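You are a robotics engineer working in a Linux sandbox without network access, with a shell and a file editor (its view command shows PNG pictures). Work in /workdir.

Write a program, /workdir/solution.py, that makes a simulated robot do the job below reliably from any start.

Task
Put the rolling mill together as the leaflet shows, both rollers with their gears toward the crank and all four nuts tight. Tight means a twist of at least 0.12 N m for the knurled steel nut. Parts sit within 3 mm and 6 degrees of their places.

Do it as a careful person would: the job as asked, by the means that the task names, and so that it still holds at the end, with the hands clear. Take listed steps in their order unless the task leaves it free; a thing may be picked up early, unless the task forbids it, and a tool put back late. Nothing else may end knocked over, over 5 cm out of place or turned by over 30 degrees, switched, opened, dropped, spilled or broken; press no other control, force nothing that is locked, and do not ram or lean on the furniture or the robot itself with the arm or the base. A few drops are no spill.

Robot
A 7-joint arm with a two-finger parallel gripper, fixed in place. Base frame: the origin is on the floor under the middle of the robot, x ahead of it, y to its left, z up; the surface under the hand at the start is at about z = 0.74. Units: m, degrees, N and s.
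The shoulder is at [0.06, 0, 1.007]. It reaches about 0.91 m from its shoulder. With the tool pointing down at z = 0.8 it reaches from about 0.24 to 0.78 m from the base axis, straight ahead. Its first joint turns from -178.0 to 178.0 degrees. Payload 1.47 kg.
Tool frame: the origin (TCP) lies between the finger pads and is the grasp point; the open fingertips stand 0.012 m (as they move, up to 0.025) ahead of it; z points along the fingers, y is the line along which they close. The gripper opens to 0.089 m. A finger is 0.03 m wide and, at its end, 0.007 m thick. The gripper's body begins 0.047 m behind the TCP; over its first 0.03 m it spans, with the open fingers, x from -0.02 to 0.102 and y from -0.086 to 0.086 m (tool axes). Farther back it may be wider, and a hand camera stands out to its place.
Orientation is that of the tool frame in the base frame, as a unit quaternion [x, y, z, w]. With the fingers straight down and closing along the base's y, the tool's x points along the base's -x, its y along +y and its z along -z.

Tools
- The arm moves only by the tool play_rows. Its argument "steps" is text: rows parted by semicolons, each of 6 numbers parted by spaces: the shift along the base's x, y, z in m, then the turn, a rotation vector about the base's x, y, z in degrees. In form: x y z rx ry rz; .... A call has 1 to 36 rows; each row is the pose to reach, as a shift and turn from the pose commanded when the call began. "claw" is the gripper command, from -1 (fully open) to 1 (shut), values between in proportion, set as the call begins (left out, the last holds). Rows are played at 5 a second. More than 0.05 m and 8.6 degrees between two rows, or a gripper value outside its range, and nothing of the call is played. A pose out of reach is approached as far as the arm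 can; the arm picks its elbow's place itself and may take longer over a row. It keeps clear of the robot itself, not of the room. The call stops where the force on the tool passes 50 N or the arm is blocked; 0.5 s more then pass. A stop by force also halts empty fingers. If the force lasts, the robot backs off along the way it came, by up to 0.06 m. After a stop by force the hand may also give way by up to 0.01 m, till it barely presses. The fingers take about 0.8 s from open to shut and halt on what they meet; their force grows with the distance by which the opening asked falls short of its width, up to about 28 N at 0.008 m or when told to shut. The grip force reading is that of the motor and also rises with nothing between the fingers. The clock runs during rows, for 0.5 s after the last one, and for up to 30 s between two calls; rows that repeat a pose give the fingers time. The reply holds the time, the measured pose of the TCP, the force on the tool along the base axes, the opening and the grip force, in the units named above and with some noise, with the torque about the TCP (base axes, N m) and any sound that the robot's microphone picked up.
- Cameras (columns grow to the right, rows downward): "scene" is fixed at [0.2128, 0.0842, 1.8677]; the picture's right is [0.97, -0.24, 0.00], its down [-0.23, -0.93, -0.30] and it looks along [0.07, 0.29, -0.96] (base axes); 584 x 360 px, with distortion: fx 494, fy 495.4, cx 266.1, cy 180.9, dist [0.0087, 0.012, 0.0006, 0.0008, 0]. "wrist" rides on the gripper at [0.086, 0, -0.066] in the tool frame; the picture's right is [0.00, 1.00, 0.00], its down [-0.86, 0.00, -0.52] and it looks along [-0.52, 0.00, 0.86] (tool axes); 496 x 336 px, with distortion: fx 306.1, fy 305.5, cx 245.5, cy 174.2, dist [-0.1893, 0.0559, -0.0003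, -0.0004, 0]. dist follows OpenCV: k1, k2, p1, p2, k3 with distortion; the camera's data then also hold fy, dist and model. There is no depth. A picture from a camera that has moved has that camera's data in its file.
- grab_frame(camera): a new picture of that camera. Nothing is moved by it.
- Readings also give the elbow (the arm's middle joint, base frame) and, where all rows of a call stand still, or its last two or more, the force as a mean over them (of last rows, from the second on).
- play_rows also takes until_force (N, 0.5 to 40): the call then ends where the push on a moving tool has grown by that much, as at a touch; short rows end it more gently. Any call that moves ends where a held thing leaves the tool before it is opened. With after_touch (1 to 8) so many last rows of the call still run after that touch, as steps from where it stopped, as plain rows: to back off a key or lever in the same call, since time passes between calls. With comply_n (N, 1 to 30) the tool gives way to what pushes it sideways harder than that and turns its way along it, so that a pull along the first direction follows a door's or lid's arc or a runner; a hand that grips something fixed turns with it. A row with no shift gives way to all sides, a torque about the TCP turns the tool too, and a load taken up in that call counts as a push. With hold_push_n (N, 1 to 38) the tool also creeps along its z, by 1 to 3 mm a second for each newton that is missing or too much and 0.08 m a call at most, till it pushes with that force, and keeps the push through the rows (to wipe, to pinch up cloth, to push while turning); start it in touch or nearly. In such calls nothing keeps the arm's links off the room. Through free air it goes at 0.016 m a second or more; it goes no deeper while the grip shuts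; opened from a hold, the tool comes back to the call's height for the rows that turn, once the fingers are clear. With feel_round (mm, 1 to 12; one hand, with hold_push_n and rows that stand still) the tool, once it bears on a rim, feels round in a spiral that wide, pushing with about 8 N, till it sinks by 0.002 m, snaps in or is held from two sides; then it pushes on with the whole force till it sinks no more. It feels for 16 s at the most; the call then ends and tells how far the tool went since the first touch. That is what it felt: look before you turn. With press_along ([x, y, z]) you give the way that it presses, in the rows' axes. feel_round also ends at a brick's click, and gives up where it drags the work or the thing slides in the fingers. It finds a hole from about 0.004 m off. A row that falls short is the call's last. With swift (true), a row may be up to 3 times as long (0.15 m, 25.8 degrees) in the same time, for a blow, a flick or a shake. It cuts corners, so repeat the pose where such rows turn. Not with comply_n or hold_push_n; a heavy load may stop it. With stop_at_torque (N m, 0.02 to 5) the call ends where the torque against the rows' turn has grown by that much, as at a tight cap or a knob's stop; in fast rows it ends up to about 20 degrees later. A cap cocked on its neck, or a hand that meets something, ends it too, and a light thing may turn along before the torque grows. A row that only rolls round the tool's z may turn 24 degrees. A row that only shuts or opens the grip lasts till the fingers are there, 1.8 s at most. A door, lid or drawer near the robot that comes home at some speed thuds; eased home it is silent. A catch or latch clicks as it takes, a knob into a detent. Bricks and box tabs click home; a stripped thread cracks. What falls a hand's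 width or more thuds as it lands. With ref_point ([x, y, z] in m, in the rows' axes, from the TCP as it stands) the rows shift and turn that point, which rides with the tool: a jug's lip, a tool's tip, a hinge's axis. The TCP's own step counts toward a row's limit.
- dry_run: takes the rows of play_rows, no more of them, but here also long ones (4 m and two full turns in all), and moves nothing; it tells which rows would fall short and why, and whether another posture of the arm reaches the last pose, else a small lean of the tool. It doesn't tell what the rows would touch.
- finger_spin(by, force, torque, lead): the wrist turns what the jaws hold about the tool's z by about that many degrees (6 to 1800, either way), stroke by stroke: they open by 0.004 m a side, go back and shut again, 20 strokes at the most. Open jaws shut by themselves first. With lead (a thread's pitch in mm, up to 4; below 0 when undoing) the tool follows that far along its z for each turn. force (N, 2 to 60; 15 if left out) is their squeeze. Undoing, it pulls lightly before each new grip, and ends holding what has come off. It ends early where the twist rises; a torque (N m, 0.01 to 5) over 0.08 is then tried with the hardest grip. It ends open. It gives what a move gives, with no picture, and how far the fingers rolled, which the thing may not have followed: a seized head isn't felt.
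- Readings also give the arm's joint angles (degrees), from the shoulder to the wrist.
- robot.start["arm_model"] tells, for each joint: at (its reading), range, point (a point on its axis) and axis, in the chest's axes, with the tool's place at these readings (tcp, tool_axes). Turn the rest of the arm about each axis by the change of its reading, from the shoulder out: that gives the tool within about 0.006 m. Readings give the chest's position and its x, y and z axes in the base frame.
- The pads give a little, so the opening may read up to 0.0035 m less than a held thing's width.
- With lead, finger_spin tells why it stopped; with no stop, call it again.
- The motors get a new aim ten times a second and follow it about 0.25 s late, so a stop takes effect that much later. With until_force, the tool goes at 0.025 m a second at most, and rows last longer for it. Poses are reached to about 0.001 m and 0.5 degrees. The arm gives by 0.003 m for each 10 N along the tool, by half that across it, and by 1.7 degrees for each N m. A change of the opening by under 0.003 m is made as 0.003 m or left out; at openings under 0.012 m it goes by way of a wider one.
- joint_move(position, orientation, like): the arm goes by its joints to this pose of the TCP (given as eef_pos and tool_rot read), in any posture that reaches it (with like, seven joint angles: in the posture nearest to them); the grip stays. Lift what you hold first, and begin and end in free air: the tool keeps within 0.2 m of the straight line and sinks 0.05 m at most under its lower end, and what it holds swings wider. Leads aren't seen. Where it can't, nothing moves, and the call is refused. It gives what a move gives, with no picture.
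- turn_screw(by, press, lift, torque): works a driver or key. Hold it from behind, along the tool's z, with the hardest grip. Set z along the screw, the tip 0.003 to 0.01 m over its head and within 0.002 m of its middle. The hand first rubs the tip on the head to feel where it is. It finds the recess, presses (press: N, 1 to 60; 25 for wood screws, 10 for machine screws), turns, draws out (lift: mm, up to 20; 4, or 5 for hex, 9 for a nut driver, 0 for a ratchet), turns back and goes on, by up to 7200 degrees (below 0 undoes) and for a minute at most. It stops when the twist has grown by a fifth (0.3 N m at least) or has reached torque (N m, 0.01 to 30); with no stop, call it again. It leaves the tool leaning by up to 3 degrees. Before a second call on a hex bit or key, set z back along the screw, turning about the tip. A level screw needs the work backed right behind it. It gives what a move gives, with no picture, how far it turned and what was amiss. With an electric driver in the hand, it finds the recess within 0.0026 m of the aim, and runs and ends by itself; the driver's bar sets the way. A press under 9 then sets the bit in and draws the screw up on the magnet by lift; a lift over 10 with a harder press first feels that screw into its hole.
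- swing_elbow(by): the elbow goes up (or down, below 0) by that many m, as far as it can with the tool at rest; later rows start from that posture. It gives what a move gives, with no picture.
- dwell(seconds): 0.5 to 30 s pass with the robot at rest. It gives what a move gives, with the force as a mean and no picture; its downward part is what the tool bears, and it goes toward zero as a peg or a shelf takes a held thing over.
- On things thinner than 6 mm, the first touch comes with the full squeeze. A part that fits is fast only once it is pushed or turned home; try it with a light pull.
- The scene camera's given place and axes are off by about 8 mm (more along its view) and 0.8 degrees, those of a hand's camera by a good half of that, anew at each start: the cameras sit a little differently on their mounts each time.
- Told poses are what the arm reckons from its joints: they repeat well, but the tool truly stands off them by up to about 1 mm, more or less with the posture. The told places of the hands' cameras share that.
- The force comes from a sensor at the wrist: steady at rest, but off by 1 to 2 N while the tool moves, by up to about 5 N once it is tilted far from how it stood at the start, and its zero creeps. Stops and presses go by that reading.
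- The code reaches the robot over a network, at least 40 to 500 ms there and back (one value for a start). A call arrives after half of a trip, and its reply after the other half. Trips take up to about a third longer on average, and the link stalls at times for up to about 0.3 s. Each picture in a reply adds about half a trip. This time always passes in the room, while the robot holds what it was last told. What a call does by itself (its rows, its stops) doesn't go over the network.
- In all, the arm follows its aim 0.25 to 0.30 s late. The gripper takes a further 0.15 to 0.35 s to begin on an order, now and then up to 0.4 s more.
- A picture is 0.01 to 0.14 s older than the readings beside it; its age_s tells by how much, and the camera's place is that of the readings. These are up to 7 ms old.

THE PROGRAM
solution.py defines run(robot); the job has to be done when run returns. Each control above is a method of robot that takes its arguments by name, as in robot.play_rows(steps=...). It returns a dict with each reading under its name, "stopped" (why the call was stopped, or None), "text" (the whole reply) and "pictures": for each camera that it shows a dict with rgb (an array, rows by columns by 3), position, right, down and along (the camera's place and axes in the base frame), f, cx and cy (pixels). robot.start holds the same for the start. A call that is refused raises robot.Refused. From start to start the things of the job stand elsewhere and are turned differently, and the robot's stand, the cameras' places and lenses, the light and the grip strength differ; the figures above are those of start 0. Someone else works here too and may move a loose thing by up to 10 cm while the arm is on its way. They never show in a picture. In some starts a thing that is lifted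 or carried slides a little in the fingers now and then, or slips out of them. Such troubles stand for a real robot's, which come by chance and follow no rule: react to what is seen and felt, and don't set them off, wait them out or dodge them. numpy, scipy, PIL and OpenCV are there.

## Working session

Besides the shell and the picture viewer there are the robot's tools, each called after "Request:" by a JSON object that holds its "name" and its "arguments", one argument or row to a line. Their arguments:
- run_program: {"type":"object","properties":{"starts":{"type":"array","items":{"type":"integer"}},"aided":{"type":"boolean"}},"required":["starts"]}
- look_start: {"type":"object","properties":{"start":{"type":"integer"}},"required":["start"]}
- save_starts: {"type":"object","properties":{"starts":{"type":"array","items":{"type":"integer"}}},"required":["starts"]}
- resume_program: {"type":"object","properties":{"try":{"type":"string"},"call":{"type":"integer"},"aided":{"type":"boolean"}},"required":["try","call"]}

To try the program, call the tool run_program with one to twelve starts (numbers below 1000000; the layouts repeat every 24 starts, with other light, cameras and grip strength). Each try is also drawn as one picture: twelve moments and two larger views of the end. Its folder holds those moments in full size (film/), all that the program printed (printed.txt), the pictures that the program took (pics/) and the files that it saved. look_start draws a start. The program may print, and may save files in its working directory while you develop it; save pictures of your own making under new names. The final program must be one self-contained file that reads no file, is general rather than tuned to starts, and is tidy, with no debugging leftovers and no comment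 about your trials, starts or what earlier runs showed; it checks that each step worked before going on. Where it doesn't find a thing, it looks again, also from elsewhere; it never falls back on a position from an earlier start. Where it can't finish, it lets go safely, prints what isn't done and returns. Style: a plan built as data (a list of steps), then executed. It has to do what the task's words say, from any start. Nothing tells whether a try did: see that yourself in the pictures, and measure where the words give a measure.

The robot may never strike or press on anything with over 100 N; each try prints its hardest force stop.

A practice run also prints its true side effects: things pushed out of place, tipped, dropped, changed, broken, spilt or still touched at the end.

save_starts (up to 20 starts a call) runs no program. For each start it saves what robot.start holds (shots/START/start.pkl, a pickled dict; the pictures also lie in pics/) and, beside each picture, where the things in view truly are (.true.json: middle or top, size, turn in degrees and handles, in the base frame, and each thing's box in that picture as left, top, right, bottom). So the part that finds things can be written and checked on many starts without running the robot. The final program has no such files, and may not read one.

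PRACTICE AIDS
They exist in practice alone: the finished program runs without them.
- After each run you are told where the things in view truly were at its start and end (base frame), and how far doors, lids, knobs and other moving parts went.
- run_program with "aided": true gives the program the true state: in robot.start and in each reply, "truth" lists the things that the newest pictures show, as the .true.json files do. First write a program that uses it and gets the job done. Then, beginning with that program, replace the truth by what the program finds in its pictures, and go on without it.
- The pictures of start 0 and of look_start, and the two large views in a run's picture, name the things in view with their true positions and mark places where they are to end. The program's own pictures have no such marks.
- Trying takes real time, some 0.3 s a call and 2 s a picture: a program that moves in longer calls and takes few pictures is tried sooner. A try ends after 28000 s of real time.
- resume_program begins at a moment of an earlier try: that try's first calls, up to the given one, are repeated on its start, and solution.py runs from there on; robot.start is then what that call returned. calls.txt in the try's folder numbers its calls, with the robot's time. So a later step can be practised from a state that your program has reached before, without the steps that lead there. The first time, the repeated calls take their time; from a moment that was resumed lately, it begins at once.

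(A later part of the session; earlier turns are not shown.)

Request:
{"name": "run_program", "arguments": {
  "starts": [125,120,264,265,266,267,268,270,271,272,273,275]
}}

```text
start 125: the program ran to its end; ended at 2946 s after 1256 calls; force stops 0; side effects: none; picture: runs/034_start125/film.png
truly, at the start (base frame, m): tall bronze bearing middle [0.207, 0.47, 0.753], turned 173.0 degrees; low brass bearing middle [0.462, 0.477, 0.748], turned 16.0 degrees; dark bearing cap middle [0.143, 0.53, 0.749], turned 143.0 degrees; tall bronze bearing middle [0.28, 0.533, 0.753], turned -144.0 degrees; low brass bearing middle [0.379, 0.577, 0.748], turned 48.0 degrees; dark bearing cap middle [0.343, 0.424, 0.749], turned 89.0 degrees; steel roller middle [0.661, 0.131, 0.765], turned 43.0 degrees; steel roller middle [0.713, 0.183, 0.765], turned 43.0 degrees; red spring middle [0.366, 0.508, 0.75], turned 159.0 degrees; red spring middle [0.298, 0.662, 0.75], turned 48.0 degrees; red spring middle [0.266, 0.438, 0.75], turned -62.0 degrees; red spring middle [0.075, 0.496, 0.75], turned 177.0 degrees; green top bridge middle [0.279, 0.318, 0.752], turned -98.0 degrees; small brass gear middle [0.715, 0.0, 0.752], turned -58.0 degrees; small brass gear middle [0.527, 0.258, 0.752], turned 141.0 degrees; large gear with handle middle [0.457, 0.208, 0.766], turned 105.0 degrees
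truly, at the end (base frame, m): tall bronze bearing middle [0.482, 0.32, 0.778], turned 135.0 degrees; low brass bearing middle [0.418, 0.384, 0.819], turned -45.0 degrees; dark bearing cap middle [0.482, 0.32, 0.836], turned 135.0 degrees; tall bronze bearing middle [0.418, 0.384, 0.778], turned 135.0 degrees; low brass bearing middle [0.483, 0.32, 0.819], turned -45.0 degrees; dark bearing cap middle [0.419, 0.384, 0.836], turned -45.0 degrees; steel roller middle [0.454, 0.349, 0.791], turned -136.0 degrees; steel roller middle [0.454, 0.348, 0.827], turned -138.0 degrees; red spring middle [0.461, 0.298, 0.801], turned 129.0 degrees; green top bridge middle [0.45, 0.352, 0.857], turned 135.0 degrees; small brass gear middle [0.482, 0.321, 0.869], turned -29.0 degrees; small brass gear middle [0.419, 0.384, 0.869], turned -129.0 degrees; large gear with handle middle [0.45, 0.352, 0.883], turned 136.0 degrees; knurled steel nut middle [0.461, 0.299, 0.871], turned -57.0 degrees; knurled steel nut middle [0.503, 0.341, 0.871], turned 106.0 degrees; knurled steel nut middle [0.397, 0.362, 0.871], turned 151.0 degrees
spot_mill 0.9070114493370056
spot_mill 0.8283707499504089
mill [450.64 351.61 740.81   0.     0.   -45.04] share 0.88 views 8 mount [-1.16 -1.03 -1.56 -0.02  0.25 -0.  ]
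mill [450.56 351.63 740.4    0.     0.   -44.98] views 10 mount [-1.21 -0.94 -1.41  0.02  0.27 -0.04]
parts [2, 1, 1, 2, 2, 2, 2, 4, 4]
Trying to fit a tall bearing: the arm was stopped: stopped in row 8: the held thing left the tool; the commanded pose is now the measured one.
Trying to fit a bearing cap: the arm was stopped: stopped in row 5: the held thing left the tool; the commanded pose is now the measured one.
The rolling mill is together.

start 120: the program ran to its end; ended at 3997 s after 1547 calls; force stops 0; side effects: none; picture: runs/034_start120/film.png
truly, at the start (base frame, m): tall bronze bearing middle [0.004, 0.476, 0.753], turned 43.0 degrees; low brass bearing middle [0.285, 0.698, 0.748], turned -160.0 degrees; dark bearing cap middle [0.08, 0.607, 0.749], turned -3.0 degrees; tall bronze bearing middle [0.087, 0.487, 0.753], turned 13.0 degrees; low brass bearing middle [0.168, 0.445, 0.748], turned -36.0 degrees; dark bearing cap middle [0.309, 0.562, 0.749], turned -144.0 degrees; steel roller middle [0.626, 0.166, 0.765], turned 43.0 degrees; steel roller middle [0.678, 0.219, 0.765], turned 43.0 degrees; red spring middle [0.413, 0.552, 0.75], turned 142.0 degrees; red spring middle [0.351, 0.584, 0.75], turned -27.0 degrees; red spring middle [0.343, 0.447, 0.75], turned 171.0 degrees; red spring middle [0.353, 0.257, 0.75], turned 60.0 degrees; green top bridge middle [0.193, 0.344, 0.752], turned 133.0 degrees; small brass gear middle [0.7, 0.353, 0.752], turned -141.0 degrees; small brass gear middle [0.544, 0.296, 0.752], turned 156.0 degrees; large gear with handle middle [0.654, 0.019, 0.766], turned -149.0 degrees
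truly, at the end (base frame, m): tall bronze bearing middle [0.447, 0.355, 0.778], turned 135.0 degrees; low brass bearing middle [0.447, 0.355, 0.819], turned 135.0 degrees; dark bearing cap middle [0.447, 0.355, 0.836], turned -45.0 degrees; tall bronze bearing middle [0.382, 0.419, 0.778], turned -45.0 degrees; low brass bearing middle [0.383, 0.419, 0.819], turned -45.0 degrees; dark bearing cap middle [0.383, 0.419, 0.836], turned 135.0 degrees; steel roller middle [0.418, 0.383, 0.791], turned -136.0 degrees; steel roller middle [0.419, 0.384, 0.827], turned -142.0 degrees; red spring middle [0.362, 0.398, 0.801], turned 104.0 degrees; red spring middle [0.426, 0.334, 0.801], turned -39.0 degrees; red spring middle [0.405, 0.44, 0.801], turned -84.0 degrees; green top bridge middle [0.415, 0.387, 0.857], turned 135.0 degrees; small brass gear middle [0.447, 0.355, 0.869], turned -140.0 degrees; small brass gear middle [0.383, 0.419, 0.869], turned -124.0 degrees; large gear with handle middle [0.415, 0.387, 0.883], turned -45.0 degrees; knurled steel nut middle [0.404, 0.44, 0.871], turned -44.0 degrees
spot_mill 0.7939232587814331
spot_mill 0.8855615258216858
mill [414.37 386.93 738.82   0.     0.   -44.73] share 0.87 views 8 mount [-0.62 -3.96 -2.83  0.23  0.79 -0.21]
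mill [414.48 386.9  738.62   0.     0.   -44.87] views 10 mount [-0.29 -3.59 -2.87  0.33  0.7  -0.14]
parts [2, 1, 1, 2, 2, 2, 2, 4, 4]
Trying to fit a tall bearing: the arm was stopped: the held thing left the tool; the commanded pose is now the measured one.
Trying to fit a tall bearing: the arm was stopped: stopped in row 7: the held thing left the tool; the commanded pose is now the measured one.
Trying to screw on a nut: the nut does not go down to its seat.
The rolling mill is together.

start 264: the program ran to its end; ended at 2931 s after 1078 calls; force stops 0; side effects: none; picture: runs/034_start264/film.png
truly, at the start (base frame, m): tall bronze bearing middle [0.004, 0.476, 0.753], turned 43.0 degrees; low brass bearing middle [0.285, 0.698, 0.748], turned -160.0 degrees; dark bearing cap middle [0.08, 0.607, 0.749], turned -3.0 degrees; tall bronze bearing middle [0.087, 0.487, 0.753], turned 13.0 degrees; low brass bearing middle [0.168, 0.445, 0.748], turned -36.0 degrees; dark bearing cap middle [0.309, 0.562, 0.749], turned -144.0 degrees; steel roller middle [0.626, 0.166, 0.765], turned 43.0 degrees; steel roller middle [0.678, 0.219, 0.765], turned 43.0 degrees; red spring middle [0.413, 0.552, 0.75], turned 142.0 degrees; red spring middle [0.351, 0.584, 0.75], turned -27.0 degrees; red spring middle [0.343, 0.447, 0.75], turned 171.0 degrees; red spring middle [0.353, 0.257, 0.75], turned 60.0 degrees; green top bridge middle [0.193, 0.344, 0.752], turned 133.0 degrees; small brass gear middle [0.7, 0.353, 0.752], turned -141.0 degrees; small brass gear middle [0.544, 0.296, 0.752], turned 156.0 degrees; large gear with handle middle [0.654, 0.019, 0.766], turned -149.0 degrees
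truly, at the end (base frame, m): tall bronze bearing middle [0.447, 0.355, 0.778], turned -45.0 degrees; low brass bearing middle [0.447, 0.355, 0.819], turned 135.0 degrees; dark bearing cap middle [0.447, 0.355, 0.836], turned -45.0 degrees; tall bronze bearing middle [0.383, 0.42, 0.778], turned -45.0 degrees; low brass bearing middle [0.383, 0.42, 0.819], turned -45.0 degrees; dark bearing cap middle [0.384, 0.419, 0.836], turned 134.0 degrees; steel roller middle [0.418, 0.384, 0.827], turned -140.0 degrees; steel roller middle [0.419, 0.384, 0.791], turned -137.0 degrees; red spring middle [0.426, 0.334, 0.801], turned -39.0 degrees; green top bridge middle [0.415, 0.387, 0.857], turned 135.0 degrees; small brass gear middle [0.446, 0.355, 0.869], turned -141.0 degrees; small brass gear middle [0.383, 0.419, 0.869], turned -130.0 degrees; large gear with handle middle [0.414, 0.387, 0.883], turned -45.0 degrees; knurled steel nut middle [0.404, 0.44, 0.871], turned -45.0 degrees; knurled steel nut middle [0.362, 0.398, 0.871], turned 66.0 degrees; knurled steel nut middle [0.468, 0.376, 0.871], turned -15.0 degrees
spot_mill 0.6492933630943298
spot_mill 0.8537428975105286
mill [414.46 386.56 739.76   0.     0.   -44.92] share 0.92 views 8 mount [ 1.83 -0.13 -2.99 -0.7   0.39 -0.14]
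mill [414.43 386.53 739.75   0.     0.   -44.87] views 10 mount [ 1.9   0.11 -2.77 -0.64  0.37 -0.2 ]
parts [2, 1, 1, 2, 2, 2, 2, 4, 4]
The rolling mill is together.

start 265: the program ran to its end; ended at 3181 s after 1410 calls; force stops 0; side effects: none; picture: runs/034_start265/film.png
truly, at the start (base frame, m): tall bronze bearing middle [0.126, 0.39, 0.753], turned 24.0 degrees; low brass bearing middle [0.304, 0.303, 0.748], turned -53.0 degrees; dark bearing cap middle [0.088, 0.501, 0.749], turned 2.0 degrees; tall bronze bearing middle [0.419, 0.478, 0.753], turned 37.0 degrees; low brass bearing middle [0.506, 0.494, 0.748], turned -140.0 degrees; dark bearing cap middle [0.19, 0.441, 0.749], turned -177.0 degrees; steel roller middle [0.696, 0.095, 0.765], turned 43.0 degrees; steel roller middle [0.749, 0.148, 0.765], turned 43.0 degrees; red spring middle [0.384, 0.353, 0.75], turned 39.0 degrees; red spring middle [0.302, 0.377, 0.75], turned 140.0 degrees; red spring middle [0.437, 0.389, 0.75], turned 102.0 degrees; red spring middle [0.221, 0.31, 0.75], turned -44.0 degrees; green top bridge middle [0.385, 0.161, 0.752], turned -133.0 degrees; small brass gear middle [0.627, 0.339, 0.752], turned -64.0 degrees; small brass gear middle [0.511, 0.195, 0.752], turned 172.0 degrees; large gear with handle middle [0.52, 0.047, 0.766], turned -180.0 degrees
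truly, at the end (base frame, m): tall bronze bearing middle [0.518, 0.285, 0.778], turned -45.0 degrees; low brass bearing middle [0.454, 0.349, 0.819], turned -45.0 degrees; dark bearing cap middle [0.518, 0.285, 0.836], turned -45.0 degrees; tall bronze bearing middle [0.454, 0.349, 0.778], turned -45.0 degrees; low brass bearing middle [0.518, 0.284, 0.819], turned 135.0 degrees; dark bearing cap middle [0.455, 0.348, 0.836], turned 135.0 degrees; steel roller middle [0.49, 0.313, 0.791], turned -136.0 degrees; steel roller middle [0.489, 0.313, 0.827], turned -138.0 degrees; red spring middle [0.496, 0.264, 0.801], turned -61.0 degrees; green top bridge middle [0.486, 0.317, 0.857], turned 135.0 degrees; small brass gear middle [0.455, 0.349, 0.869], turned -137.0 degrees; small brass gear middle [0.518, 0.285, 0.869], turned -36.0 degrees; large gear with handle middle [0.487, 0.317, 0.883], turned 135.0 degrees; knurled steel nut middle [0.539, 0.305, 0.871], turned 73.0 degrees; knurled steel nut middle [0.433, 0.327, 0.871], turned -106.0 degrees; knurled steel nut middle [0.475, 0.369, 0.871], turned 121.0 degrees
spot_mill 0.8397532105445862
spot_mill 0.9387602806091309
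mill [487.34 316.23 740.05   0.     0.   -45.01] share 0.89 views 8 mount [-1.77 -0.86 -5.25 -0.16  0.36 -0.42]
mill [487.34 316.26 739.54   0.     0.   -45.02] views 10 mount [-1.52 -1.15 -5.46 -0.21  0.31 -0.44]
parts [2, 1, 1, 2, 2, 2, 2, 4, 4]
The rolling mill is together.

start 266: the program ran to its end; ended at 2985 s after 1259 calls; force stops 0; side effects: none; picture: runs/034_start266/film.png
truly, at the start (base frame, m): tall bronze bearing middle [0.438, 0.516, 0.753], turned -163.0 degrees; low brass bearing middle [0.207, 0.512, 0.748], turned -39.0 degrees; dark bearing cap middle [0.244, 0.374, 0.749], turned -4.0 degrees; tall bronze bearing middle [0.509, 0.444, 0.753], turned -97.0 degrees; low brass bearing middle [0.395, 0.424, 0.748], turned 23.0 degrees; dark bearing cap middle [0.354, 0.629, 0.749], turned -22.0 degrees; steel roller middle [0.696, 0.095, 0.765], turned 43.0 degrees; steel roller middle [0.749, 0.148, 0.765], turned 43.0 degrees; red spring middle [0.269, 0.504, 0.75], turned -168.0 degrees; red spring middle [0.355, 0.359, 0.75], turned 71.0 degrees; red spring middle [0.341, 0.47, 0.75], turned -158.0 degrees; red spring middle [0.618, 0.338, 0.75], turned 76.0 degrees; green top bridge middle [0.364, 0.176, 0.752], turned -32.0 degrees; small brass gear middle [0.873, 0.281, 0.752], turned 131.0 degrees; small brass gear middle [0.591, 0.266, 0.752], turned -14.0 degrees; large gear with handle middle [0.513, 0.105, 0.766], turned -161.0 degrees
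truly, at the end (base frame, m): tall bronze bearing middle [0.454, 0.349, 0.778], turned 135.0 degrees; low brass bearing middle [0.518, 0.284, 0.819], turned -45.0 degrees; dark bearing cap middle [0.454, 0.348, 0.836], turned -45.0 degrees; tall bronze bearing middle [0.518, 0.284, 0.778], turned -45.0 degrees; low brass bearing middle [0.454, 0.349, 0.819], turned -45.0 degrees; dark bearing cap middle [0.518, 0.285, 0.836], turned -45.0 degrees; steel roller middle [0.489, 0.313, 0.827], turned -150.0 degrees; steel roller middle [0.489, 0.313, 0.791], turned -136.0 degrees; red spring middle [0.496, 0.263, 0.801], turned 158.0 degrees; green top bridge middle [0.486, 0.317, 0.857], turned -45.0 degrees; small brass gear middle [0.518, 0.285, 0.869], turned 161.0 degrees; small brass gear middle [0.455, 0.349, 0.869], turned 90.0 degrees; large gear with handle middle [0.486, 0.317, 0.883], turned 135.0 degrees; knurled steel nut middle [0.496, 0.263, 0.871], turned 30.0 degrees; knurled steel nut middle [0.475, 0.369, 0.871], turned 134.0 degrees; knurled steel nut middle [0.433, 0.327, 0.871], turned 46.0 degrees
spot_mill 0.8074267506599426
spot_mill 0.932984471321106
mill [485.54 317.13 739.18   0.     0.   -44.89] share 0.94 views 8 mount [ 1.85 -3.69  0.09 -0.48 -0.16 -0.1 ]
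mill [485.62 317.15 739.2    0.     0.   -44.97] views 10 mount [ 2.24 -3.4  -0.25 -0.44 -0.26 -0.05]
parts [2, 1, 1, 2, 2, 2, 2, 4, 4]
Trying to fit a tall bearing: the tall bearing does not go down to its seat.
The rolling mill is together.

start 267: the program ran to its end; ended at 3330 s after 1564 calls; force stops 0; side effects: none; picture: runs/034_start267/film.png
truly, at the start (base frame, m): tall bronze bearing middle [0.536, 0.261, 0.753], turned -119.0 degrees; low brass bearing middle [0.509, 0.149, 0.748], turned 79.0 degrees; dark bearing cap middle [0.603, 0.145, 0.749], turned -147.0 degrees; tall bronze bearing middle [0.433, 0.286, 0.753], turned -143.0 degrees; low brass bearing middle [0.365, 0.21, 0.748], turned -175.0 degrees; dark bearing cap middle [0.407, 0.116, 0.749], turned -96.0 degrees; steel roller middle [0.51, -0.375, 0.765], turned -2.0 degrees; steel roller middle [0.584, -0.375, 0.765], turned -2.0 degrees; red spring middle [0.653, 0.057, 0.75], turned 1.0 degrees; red spring middle [0.428, 0.168, 0.75], turned 14.0 degrees; red spring middle [0.545, 0.012, 0.75], turned -118.0 degrees; red spring middle [0.539, 0.094, 0.75], turned 38.0 degrees; green top bridge middle [0.404, -0.003, 0.752], turned -64.0 degrees; small brass gear middle [0.417, -0.355, 0.752], turned -143.0 degrees; small brass gear middle [0.464, -0.22, 0.752], turned 23.0 degrees; large gear with handle middle [0.342, -0.187, 0.766], turned -126.0 degrees
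truly, at the end (base frame, m): tall bronze bearing middle [0.518, -0.024, 0.778], turned -90.0 degrees; low brass bearing middle [0.518, -0.024, 0.819], turned 90.0 degrees; dark bearing cap middle [0.517, -0.115, 0.836], turned -90.0 degrees; tall bronze bearing middle [0.518, -0.115, 0.778], turned 90.0 degrees; low brass bearing middle [0.517, -0.115, 0.819], turned 90.0 degrees; dark bearing cap middle [0.517, -0.025, 0.836], turned -90.0 degrees; steel roller middle [0.518, -0.075, 0.827], turned 177.0 degrees; steel roller middle [0.518, -0.075, 0.791], turned 179.0 degrees; red spring middle [0.486, -0.115, 0.801], turned 61.0 degrees; green top bridge middle [0.518, -0.07, 0.857], turned -90.0 degrees; small brass gear middle [0.518, -0.115, 0.869], turned -113.0 degrees; small brass gear middle [0.518, -0.025, 0.869], turned 53.0 degrees; large gear with handle middle [0.518, -0.07, 0.883], turned 90.0 degrees; knurled steel nut middle [0.547, -0.115, 0.871], turned 13.0 degrees; knurled steel nut middle [0.487, -0.025, 0.871], turned -135.0 degrees; knurled steel nut middle [0.487, -0.115, 0.871], turned 135.0 degrees
spot_mill 0.6882999539375305
spot_mill 0.8104637265205383
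mill [517.36 -70.34 739.95  -0.    -0.   -90.16] share 0.90 views 8 mount [-1.32  0.43  4.13 -0.57  0.06  0.32]
mill [517.33 -70.37 739.37  -0.    -0.   -90.03] views 10 mount [-1.35  0.38  4.44 -0.54  0.07  0.18]
parts [2, 1, 1, 2, 2, 2, 2, 4, 4]
Trying to fit a tall bearing: the tall bearing is not where it was.
Trying to fit a spring: the arm was stopped: the held thing left the tool; the commanded pose is now the measured one.
Trying to screw on a nut: the nut does not go down to its seat.
The rolling mill is together.

start 268: the program ran to its end; ended at 2703 s after 1101 calls; force stops 0; side effects: none; picture: runs/034_start268/film.png
truly, at the start (base frame, m): tall bronze bearing middle [0.612, 0.177, 0.753], turned -178.0 degrees; low brass bearing middle [0.449, 0.212, 0.748], turned -32.0 degrees; dark bearing cap middle [0.308, 0.252, 0.749], turned -87.0 degrees; tall bronze bearing middle [0.489, 0.04, 0.753], turned -63.0 degrees; low brass bearing middle [0.607, 0.101, 0.748], turned 87.0 degrees; dark bearing cap middle [0.613, -0.065, 0.749], turned 36.0 degrees; steel roller middle [0.51, -0.425, 0.765], turned -2.0 degrees; steel roller middle [0.584, -0.425, 0.765], turned -2.0 degrees; red spring middle [0.419, 0.107, 0.75], turned 177.0 degrees; red spring middle [0.306, 0.054, 0.75], turned -22.0 degrees; red spring middle [0.531, -0.032, 0.75], turned 82.0 degrees; red spring middle [0.427, -0.079, 0.75], turned -116.0 degrees; green top bridge middle [0.355, -0.074, 0.752], turned -91.0 degrees; small brass gear middle [0.376, -0.458, 0.752], turned -161.0 degrees; small brass gear middle [0.353, -0.223, 0.752], turned 41.0 degrees; large gear with handle middle [0.521, -0.255, 0.766], turned 78.0 degrees
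truly, at the end (base frame, m): tall bronze bearing middle [0.517, -0.165, 0.778], turned 90.0 degrees; low brass bearing middle [0.517, -0.165, 0.819], turned -90.0 degrees; dark bearing cap middle [0.517, -0.165, 0.836], turned -90.0 degrees; tall bronze bearing middle [0.517, -0.074, 0.778], turned -90.0 degrees; low brass bearing middle [0.517, -0.074, 0.819], turned 90.0 degrees; dark bearing cap middle [0.517, -0.075, 0.836], turned 90.0 degrees; steel roller middle [0.517, -0.125, 0.827], turned 177.0 degrees; steel roller middle [0.517, -0.125, 0.791], turned 179.0 degrees; red spring middle [0.487, -0.165, 0.801], turned -37.0 degrees; green top bridge middle [0.518, -0.121, 0.857], turned -90.0 degrees; small brass gear middle [0.518, -0.166, 0.869], turned -116.0 degrees; small brass gear middle [0.518, -0.076, 0.869], turned 71.0 degrees; large gear with handle middle [0.518, -0.121, 0.883], turned 90.0 degrees; knurled steel nut middle [0.487, -0.165, 0.871], turned -16.0 degrees; knurled steel nut middle [0.487, -0.075, 0.871], turned 107.0 degrees; knurled steel nut middle [0.547, -0.165, 0.871], turned -135.0 degrees
spot_mill 0.8344390392303467
spot_mill 0.8855762481689453
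mill [ 516.59 -120.73  739.69    0.      0.    -89.99] share 0.90 views 8 mount [ 5.03 -0.18 -5.19  0.13 -0.05  0.48]
mill [ 516.59 -120.61  739.61    0.      0.    -90.  ] views 10 mount [ 5.07 -0.02 -5.44  0.16 -0.05  0.5 ]
parts [2, 1, 1, 2, 2, 2, 2, 4, 4]
The rolling mill is together.

start 270: the program ran to its end; ended at 2732 s after 1100 calls; force stops 0; side effects: none; picture: runs/034_start270/film.png
truly, at the start (base frame, m): tall bronze bearing middle [0.323, 0.399, 0.753], turned 12.0 degrees; low brass bearing middle [0.482, 0.137, 0.748], turned 117.0 degrees; dark bearing cap middle [0.585, 0.364, 0.749], turned 174.0 degrees; tall bronze bearing middle [0.768, 0.401, 0.753], turned 108.0 degrees; low brass bearing middle [0.665, 0.245, 0.748], turned -104.0 degrees; dark bearing cap middle [0.512, 0.313, 0.749], turned -12.0 degrees; steel roller middle [0.56, -0.275, 0.765], turned -2.0 degrees; steel roller middle [0.634, -0.275, 0.765], turned -2.0 degrees; red spring middle [0.461, 0.193, 0.75], turned 139.0 degrees; red spring middle [0.569, 0.223, 0.75], turned 145.0 degrees; red spring middle [0.481, -0.031, 0.75], turned 142.0 degrees; red spring middle [0.359, 0.202, 0.75], turned -178.0 degrees; green top bridge middle [0.414, 0.329, 0.752], turned -106.0 degrees; small brass gear middle [0.824, -0.171, 0.752], turned 64.0 degrees; small brass gear middle [0.545, -0.101, 0.752], turned 134.0 degrees; large gear with handle middle [0.65, 0.15, 0.766], turned 171.0 degrees
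truly, at the end (base frame, m): tall bronze bearing middle [0.567, -0.015, 0.778], turned -90.0 degrees; low brass bearing middle [0.567, 0.076, 0.819], turned 90.0 degrees; dark bearing cap middle [0.567, -0.015, 0.836], turned 90.0 degrees; tall bronze bearing middle [0.567, 0.076, 0.778], turned -90.0 degrees; low brass bearing middle [0.567, -0.015, 0.819], turned -90.0 degrees; dark bearing cap middle [0.567, 0.075, 0.836], turned -90.0 degrees; steel roller middle [0.567, 0.025, 0.827], turned 2.0 degrees; steel roller middle [0.567, 0.025, 0.791], turned 178.0 degrees; red spring middle [0.537, 0.075, 0.801], turned 95.0 degrees; red spring middle [0.537, -0.015, 0.801], turned 146.0 degrees; green top bridge middle [0.567, 0.03, 0.857], turned -89.0 degrees; small brass gear middle [0.568, -0.015, 0.869], turned -147.0 degrees; small brass gear middle [0.567, 0.075, 0.869], turned -165.0 degrees; large gear with handle middle [0.567, 0.03, 0.883], turned -90.0 degrees; knurled steel nut middle [0.597, -0.015, 0.871], turned 49.0 degrees; knurled steel nut middle [0.537, -0.015, 0.871], turned 135.0 degrees
spot_mill 0.8408715724945068
spot_mill 0.9323393106460571
mill [565.76  29.78 739.9    0.     0.   -89.86] share 0.88 views 8 mount [ 0.3  -1.56  0.84 -0.35 -0.34  0.19]
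mill [565.74  29.8  739.58   0.     0.   -89.98] views 10 mount [ 0.69 -1.82  1.   -0.4  -0.43  0.3 ]
parts [2, 1, 1, 2, 2, 2, 2, 4, 4]
The rolling mill is together.

start 271: the program ran to its end; ended at 2862 s after 1205 calls; force stops 0; side effects: none; picture: runs/034_start271/film.png
truly, at the start (base frame, m): tall bronze bearing middle [0.517, -0.327, 0.753], turned -115.0 degrees; low brass bearing middle [0.489, -0.159, 0.748], turned -147.0 degrees; dark bearing cap middle [0.634, -0.313, 0.749], turned 40.0 degrees; tall bronze bearing middle [0.455, -0.407, 0.753], turned -88.0 degrees; low brass bearing middle [0.44, -0.238, 0.748], turned -118.0 degrees; dark bearing cap middle [0.391, -0.347, 0.749], turned -26.0 degrees; steel roller middle [0.06, -0.661, 0.765], turned -47.0 degrees; steel roller middle [0.113, -0.713, 0.765], turned -47.0 degrees; red spring middle [0.536, -0.248, 0.75], turned -1.0 degrees; red spring middle [0.412, -0.118, 0.75], turned 165.0 degrees; red spring middle [0.314, -0.349, 0.75], turned -9.0 degrees; red spring middle [0.332, -0.146, 0.75], turned -7.0 degrees; green top bridge middle [0.249, -0.271, 0.752], turned -91.0 degrees; small brass gear middle [-0.05, -0.747, 0.752], turned -43.0 degrees; small brass gear middle [-0.14, -0.648, 0.752], turned 39.0 degrees; large gear with handle middle [0.15, -0.355, 0.766], turned -23.0 degrees
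truly, at the end (base frame, m): tall bronze bearing middle [0.249, -0.482, 0.778], turned -135.0 degrees; low brass bearing middle [0.249, -0.483, 0.819], turned -135.0 degrees; dark bearing cap middle [0.249, -0.482, 0.836], turned 45.0 degrees; tall bronze bearing middle [0.313, -0.418, 0.778], turned -135.0 degrees; low brass bearing middle [0.313, -0.418, 0.819], turned -135.0 degrees; dark bearing cap middle [0.312, -0.418, 0.836], turned -135.0 degrees; steel roller middle [0.277, -0.454, 0.791], turned 134.0 degrees; steel roller middle [0.277, -0.455, 0.827], turned 130.0 degrees; red spring middle [0.291, -0.398, 0.801], turned -24.0 degrees; red spring middle [0.228, -0.461, 0.801], turned 135.0 degrees; green top bridge middle [0.281, -0.45, 0.857], turned -135.0 degrees; small brass gear middle [0.312, -0.419, 0.869], turned 15.0 degrees; small brass gear middle [0.249, -0.482, 0.869], turned 85.0 degrees; large gear with handle middle [0.281, -0.45, 0.883], turned -135.0 degrees; knurled steel nut middle [0.228, -0.461, 0.871], turned -47.0 degrees; knurled steel nut middle [0.334, -0.44, 0.871], turned -15.0 degrees
spot_mill 0.5
spot_mill 0.6111759543418884
spot_mill 0.8947547674179077
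mill [ 280.14 -450.22  739.78   -0.     -0.   -135.31] share 0.95 views 8 mount [-0.34  2.54 -7.1   0.14  0.19  0.09]
mill [ 280.1  -450.22  739.34   -0.     -0.   -135.04] views 10 mount [-0.61  2.57 -6.84  0.17  0.25 -0.18]
parts [2, 1, 1, 2, 2, 2, 2, 4, 4]
Trying to fit a spring: the jaws did not get the spring.
The rolling mill is together.

start 272: the program ran to its end; ended at 2793 s after 1073 calls; force stops 0; side effects: none; picture: runs/034_start272/film.png
truly, at the start (base frame, m): tall bronze bearing middle [0.267, 0.509, 0.753], turned -1.0 degrees; low brass bearing middle [0.202, 0.416, 0.748], turned -128.0 degrees; dark bearing cap middle [0.22, 0.584, 0.749], turned 96.0 degrees; tall bronze bearing middle [0.547, 0.556, 0.753], turned 70.0 degrees; low brass bearing middle [0.371, 0.515, 0.748], turned 51.0 degrees; dark bearing cap middle [0.394, 0.67, 0.749], turned 142.0 degrees; steel roller middle [0.696, 0.237, 0.765], turned 43.0 degrees; steel roller middle [0.749, 0.289, 0.765], turned 43.0 degrees; red spring middle [0.452, 0.57, 0.75], turned 148.0 degrees; red spring middle [0.148, 0.65, 0.75], turned 97.0 degrees; red spring middle [0.295, 0.686, 0.75], turned -51.0 degrees; red spring middle [0.232, 0.703, 0.75], turned 98.0 degrees; green top bridge middle [0.36, 0.375, 0.752], turned -110.0 degrees; small brass gear middle [0.546, 0.144, 0.752], turned 127.0 degrees; small brass gear middle [0.659, 0.063, 0.752], turned 51.0 degrees; large gear with handle middle [0.566, 0.347, 0.766], turned 78.0 degrees
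truly, at the end (base frame, m): tall bronze bearing middle [0.518, 0.426, 0.778], turned -45.0 degrees; low brass bearing middle [0.518, 0.426, 0.819], turned 135.0 degrees; dark bearing cap middle [0.518, 0.426, 0.836], turned 135.0 degrees; tall bronze bearing middle [0.453, 0.49, 0.778], turned 135.0 degrees; low brass bearing middle [0.453, 0.49, 0.819], turned -45.0 degrees; dark bearing cap middle [0.454, 0.49, 0.836], turned 135.0 degrees; steel roller middle [0.489, 0.454, 0.791], turned -136.0 degrees; steel roller middle [0.489, 0.455, 0.827], turned -135.0 degrees; red spring middle [0.496, 0.404, 0.801], turned 70.0 degrees; green top bridge middle [0.485, 0.458, 0.857], turned -45.0 degrees; small brass gear middle [0.454, 0.489, 0.869], turned 157.0 degrees; small brass gear middle [0.517, 0.426, 0.869], turned 81.0 degrees; large gear with handle middle [0.485, 0.457, 0.883], turned 135.0 degrees; knurled steel nut middle [0.433, 0.468, 0.871], turned 176.0 degrees; knurled steel nut middle [0.539, 0.447, 0.871], turned 135.0 degrees; knurled steel nut middle [0.496, 0.405, 0.871], turned -164.0 degrees
spot_mill 0.827041745185852
spot_mill 0.8113692998886108
mill [484.58 457.1  739.72   0.     0.   -44.98] share 0.89 views 8 mount [ 7.63  0.66 -0.39 -0.24  0.3   0.22]
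mill [484.59 457.04 739.52   0.     0.   -44.92] views 10 mount [ 7.59  0.63 -0.12 -0.23  0.3   0.15]
parts [2, 1, 1, 2, 2, 2, 2, 4, 4]
The rolling mill is together.

start 273: the program ran to its end; ended at 2955 s after 1295 calls; force stops 0; side effects: none; picture: runs/034_start273/film.png
truly, at the start (base frame, m): tall bronze bearing middle [0.086, 0.445, 0.753], turned -33.0 degrees; low brass bearing middle [0.355, 0.626, 0.748], turned 46.0 degrees; dark bearing cap middle [0.144, 0.346, 0.749], turned 46.0 degrees; tall bronze bearing middle [0.133, 0.551, 0.753], turned 84.0 degrees; low brass bearing middle [0.34, 0.524, 0.748], turned 0.0 degrees; dark bearing cap middle [0.251, 0.567, 0.749], turned 24.0 degrees; steel roller middle [0.696, 0.096, 0.765], turned 43.0 degrees; steel roller middle [0.749, 0.148, 0.765], turned 43.0 degrees; red spring middle [0.443, 0.518, 0.75], turned 158.0 degrees; red spring middle [0.52, 0.399, 0.75], turned 12.0 degrees; red spring middle [0.194, 0.278, 0.75], turned -45.0 degrees; red spring middle [0.412, 0.208, 0.75], turned 77.0 degrees; green top bridge middle [0.261, 0.362, 0.752], turned -66.0 degrees; small brass gear middle [0.743, -0.034, 0.752], turned -40.0 degrees; small brass gear middle [0.642, 0.017, 0.752], turned 4.0 degrees; large gear with handle middle [0.382, 0.268, 0.766], turned 39.0 degrees
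truly, at the end (base frame, m): tall bronze bearing middle [0.453, 0.348, 0.778], turned -45.0 degrees; low brass bearing middle [0.518, 0.284, 0.819], turned 135.0 degrees; dark bearing cap middle [0.453, 0.348, 0.836], turned -45.0 degrees; tall bronze bearing middle [0.518, 0.284, 0.778], turned 135.0 degrees; low brass bearing middle [0.453, 0.348, 0.819], turned -45.0 degrees; dark bearing cap middle [0.517, 0.284, 0.836], turned -45.0 degrees; steel roller middle [0.489, 0.312, 0.827], turned -139.0 degrees; steel roller middle [0.489, 0.313, 0.791], turned -136.0 degrees; red spring middle [0.496, 0.263, 0.801], turned -61.0 degrees; green top bridge middle [0.485, 0.316, 0.857], turned 135.0 degrees; small brass gear middle [0.517, 0.284, 0.869], turned 5.0 degrees; small brass gear middle [0.454, 0.348, 0.869], turned 48.0 degrees; large gear with handle middle [0.486, 0.316, 0.883], turned 135.0 degrees; knurled steel nut middle [0.539, 0.306, 0.871], turned 140.0 degrees; knurled steel nut middle [0.496, 0.263, 0.871], turned -45.0 degrees; knurled steel nut middle [0.433, 0.327, 0.871], turned -105.0 degrees
spot_mill 0.8700072169303894
spot_mill 0.7401599884033203
mill [484.87 316.31 739.74   0.     0.   -44.95] share 0.92 views 8 mount [-1.7   8.47  7.11 -0.52 -0.09  0.23]
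mill [484.83 316.34 739.88   0.     0.   -44.95] views 10 mount [-1.49  8.64  6.98 -0.5  -0.13  0.22]
parts [2, 1, 1, 2, 1, 2, 2, 4, 6]
Trying to fit a bearing cap: the arm was stopped: stopped in row 10: the held thing left the tool; the commanded pose is now the measured one.
Trying to fit the large gear: the arm was stopped: stopped in row 8: the held thing left the tool; the commanded pose is now the measured one.
The rolling mill is together.

start 275: the program ran to its end; ended at 3458 s after 1533 calls; force stops 0; side effects: none; picture: runs/034_start275/film.png
truly, at the start (base frame, m): tall bronze bearing middle [0.723, 0.371, 0.753], turned 137.0 degrees; low brass bearing middle [0.554, 0.269, 0.748], turned -75.0 degrees; dark bearing cap middle [0.415, 0.24, 0.749], turned -61.0 degrees; tall bronze bearing middle [0.642, 0.251, 0.753], turned -148.0 degrees; low brass bearing middle [0.611, 0.132, 0.748], turned -43.0 degrees; dark bearing cap middle [0.486, 0.357, 0.749], turned -17.0 degrees; steel roller middle [0.51, -0.325, 0.765], turned -2.0 degrees; steel roller middle [0.584, -0.325, 0.765], turned -2.0 degrees; red spring middle [0.564, 0.218, 0.75], turned 7.0 degrees; red spring middle [0.335, -0.053, 0.75], turned 102.0 degrees; red spring middle [0.594, 0.07, 0.75], turned -172.0 degrees; red spring middle [0.547, 0.148, 0.75], turned 55.0 degrees; green top bridge middle [0.38, 0.125, 0.752], turned -141.0 degrees; small brass gear middle [0.616, -0.089, 0.752], turned -165.0 degrees; small brass gear middle [0.35, -0.253, 0.752], turned 13.0 degrees; large gear with handle middle [0.5, -0.152, 0.766], turned 110.0 degrees
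truly, at the end (base frame, m): tall bronze bearing middle [0.516, -0.065, 0.778], turned 90.0 degrees; low brass bearing middle [0.517, -0.065, 0.819], turned -90.0 degrees; dark bearing cap middle [0.517, 0.026, 0.836], turned -90.0 degrees; tall bronze bearing middle [0.517, 0.026, 0.778], turned 90.0 degrees; low brass bearing middle [0.517, 0.026, 0.819], turned -90.0 degrees; dark bearing cap middle [0.517, -0.065, 0.836], turned -91.0 degrees; steel roller middle [0.517, -0.025, 0.791], turned 179.0 degrees; steel roller middle [0.517, -0.024, 0.827], turned 177.0 degrees; red spring middle [0.487, -0.066, 0.801], turned -39.0 degrees; green top bridge middle [0.517, -0.02, 0.857], turned 90.0 degrees; small brass gear middle [0.517, 0.024, 0.869], turned 135.0 degrees; small brass gear middle [0.517, -0.066, 0.869], turned 43.0 degrees; large gear with handle middle [0.517, -0.02, 0.883], turned 90.0 degrees; knurled steel nut middle [0.547, -0.065, 0.871], turned 69.0 degrees; knurled steel nut middle [0.487, 0.025, 0.871], turned -15.0 degrees; knurled steel nut middle [0.547, 0.025, 0.871], turned -89.0 degrees
spot_mill 0.7993977665901184
spot_mill 0.9101574420928955
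mill [516.23 -20.33 739.57  -0.    -0.   -90.16] share 0.89 views 8 mount [-4.52  0.07 -8.39 -0.29 -0.13 -0.3 ]
mill [516.21 -20.34 739.33  -0.    -0.   -90.05] views 10 mount [-4.68 -0.24 -8.34 -0.35 -0.09 -0.38]
parts [2, 1, 1, 2, 2, 2, 2, 4, 4]
Trying to fit a tall bearing: the arm was stopped: stopped in row 6: the held thing left the tool; the commanded pose is now the measured one.
Trying to fit a bearing cap: the arm was stopped: the held thing left the tool; the commanded pose is now the measured one.
Trying to screw on a nut: the arm was stopped: the held thing left the tool; the commanded pose is now the measured one.
Trying to screw on a nut: the arm was stopped: stopped in row 3: the held thing left the tool; the commanded pose is now the measured one.
The rolling mill is together.
```

```bash
cd /workdir; ls runs/034_start120; for s in 120 267 266; do echo "=== $s"; grep -n -B60 "does not go down" runs/034_start$s/log.txt | grep -v "travel\|pic " | cut -c1-150 | awk '/ at \[/{buf=""} {buf=buf"\n"$0} END{print buf}' | (head -14; echo ...; tail -4); done
```

```text
calls.txt
exams.pkl
film
film.png
log.txt
pics
printed.txt
solution.py
states.pkl
views.pkl
=== 120

504-nut at [261. -77.  11.] tilt 90 direct w21/29 lean 45/45
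506- low look [-0.2   0.72  0.  ] score 1.05
508- gripped w 20.3 F [1.93 0.47 1.78] in hand [-0.69  0.29  0.31]
511- over: w 20.3 slid [ 2.07 -0.    2.55] turn 10.9
512- mill seen [-1.03  0.92] share 0.67
514-  lower touch h 7.5 entry 5 F [0.2 0.2 0.4] aim [0. 0.] off [-0.07  0.01]
515-  lower touch h 7.7 entry 5 F [-0.1 -0.2  0.3] aim [0. 0.] off [0.23 0.11]
516-  lower touch h 7.6 entry 5 F [ 0.6 -0.1  0.4] aim [0.4 0. ] off [0.03 0.11]
517-  lower touch h 7.7 entry 5 F [ 0.4 -0.1  0.2] aim [0.12 0.38] off [0.13 0.21]
518-  lower touch h 7.4 entry 5 F [0.3 0.2 0.5] aim [-0.32  0.24] off [0.03 0.21]
519-  lower touch h 7.5 entry 5 F [ 0.2 -0.1  0.4] aim [-0.32 -0.24] off [ 0.23 -0.09]
520-  lower touch h 7.6 entry 5 F [0.1 0.1 0.5] aim [ 0.12 -0.38] off [0.43 0.01]
521-  lower touch h 7.7 entry 5 F [0.3 0.3 0.3] aim [0.8 0. ] off [ 0.6  -0.02]
...
=== 267

471-nut at [ 98. -62.  11.] tilt 90 direct w21/29 lean 30/60
473- low look [ 0.16 -0.3   0.  ] score 0.91
475- gripped w 20.3 F [-0.73  0.02  1.57] in hand [-0.58  0.35  0.18]
478- over: w 20.3 slid [ 0.84 -0.    0.65] turn -7.6
479- mill seen [-0.51 -0.46] share 0.60
481-  lower touch h 7.6 entry 5 F [-0.3 -0.2  0.7] aim [0. 0.] off [-0.11 -1.07]
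482-  lower touch h 2.8 entry 5 F [-0.4 -0.4  0.9] aim [0. 0.] off [-0.41 -0.67]
483-  lower touch h 2.7 entry 5 F [-0.2 -0.2  0.8] aim [0. 0.] off [-0.21  0.03]
484-  lower touch h 3.0 entry 5 F [-0.7 -0.4  0.5] aim [0.4 0. ] off [-0.21 -0.17]
485-  lower touch h 2.9 entry 5 F [-0.6 -0.4  0.1] aim [0.12 0.38] off [-0.31 -0.27]
486-  lower touch h 3.0 entry 5 F [ 0.4 -0.3  0.5] aim [-0.32  0.24] off [-0.11 -0.47]
487-  lower touch h 2.9 entry 5 F [-0.1  0.   0.5] aim [-0.32 -0.24] off [-0.11 -0.47]
488-  lower touch h 3.1 entry 5 F [0.  0.  0.4] aim [ 0.12 -0.38] off [-0.01 -0.37]
...
=== 266

29-tall bearing at [-75. 107.  13.] tilt 0 direct w20/28 lean 0/0
31- low look [-0.35 -0.41  0.  ] score 1.11
33- gripped w 20.0 F [-0.27 -0.21  0.64] in hand [ 0.69 -0.2   0.41]
36- over: w 20.0 slid [0.09 0.   0.09] turn 0.0
37- mill seen [0.15 0.15] share 0.89
39-  lower touch h 77.3 entry 79 F [0.  0.  0.1] aim [0. 0.] off [0.01 0.23]
40-  lower touch h 77.4 entry 79 F [ 0.   0.1 -0.3] aim [0. 0.] off [-0.19  0.13]
41-  lower touch h 78.5 entry 79 F [0.  0.  0.9] aim [0.4 0. ] off [0.81 0.93]
42-  lower touch h 77.6 entry 79 F [-0.2 -0.1 -0.1] aim [0.12 0.38] off [-0.09  0.13]
43-  lower touch h 64.3 entry 79 F [0.  0.2 1.1] aim [-0.32  0.24] off [-0.19  0.03]
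44-  lower touch h 64.4 entry 79 F [-0.2  0.   0.6] aim [-0.32  0.24] off [-0.29  0.13]
45-  lower touch h 64.6 entry 79 F [0.  0.  0.3] aim [0.08 0.24] off [-0.09  0.33]
46-  lower touch h 64.6 entry 79 F [ 0.4 -0.2  0.6] aim [-0.2   0.62] off [-0.19  0.23]
...
```

```bash
cd /workdir && grep -B12 -A14 "did not get" runs/034_start271/log.txt | grep -v "travel" | cut -c1-170; for s in 120 267 266; do grep -c "  lower" runs/034_start$s/log.txt; done; cat sm.py
```

```text
   pic dbg_05_025_round
   pic dbg_05_026_round
   pic dbg_05_027_round
   pic dbg_05_028_round
 seated 4 at 0: 1.61 above: 1.19 h 5
== step 6 fit a spring call 236 clock 456.1 real 772
spring at [-323.   38.   10.] tilt 0 direct w15/23 lean 0/0
 low look [0.03 0.33 0.  ] score 1.18
   pic dbg_06_029_low
  SETBACK the jaws did not get the spring
   pic dbg_06_030_round
   pic dbg_06_031_round
   pic dbg_06_032_round
   pic dbg_06_033_round
   ex_06_034 spring [-323.   38.] rest none | askew none | true None
  REFUSED swing [ -55.6  -41.4   -0.8  159.3   34.7   65.6 -105.5] [-37.93 -43.18   0.   157.22   0.    65.95 125.27]
103
116
87
"""sm.py run... : terse list of the unusual events in the logs"""
import sys,re
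for run in sys.argv[1:]:
    print('##',run);step='';n=0;what=''
    for l in open(run+'/log.txt').read().splitlines()+['== end']:
        l=re.sub(r'\s+',' ',l).strip()
        if l.startswith('lower touch'): n+=1;last=l.split(' F ')[0];continue
        if l.startswith('lower'): continue
        if n>=8: print(' ',step,what,'touches',n,last)
        n=0
        if l.startswith('=='): step=l.split()[2] if len(l.split())>2 else '';continue
        if ' at [' in l:
            what=l.split(' at ')[0]
            if 'RELOCATE' in l or 'w80' in l: print(' ',step,l)
        elif l.startswith('over:'):
            v=[float(x) for x in re.findall(r'-?\d+\.\d*',l)]
            if max(map(abs,v[1:4]))>0.8 or abs(v[4])>(8 if what in('nut','spring') else 3): print(' ',step,what,l)
        elif l.startswith('low look'):
            v=[float(x) for x in re.findall(r'-?\d+\.\d*',l)]
            if max(map(abs,v[:2]))>2 or v[3]<.55: print(' ',step,what,l)
        elif l.startswith(('SETBACK','!','set down')): print(' ',step,what,l[:170])
```

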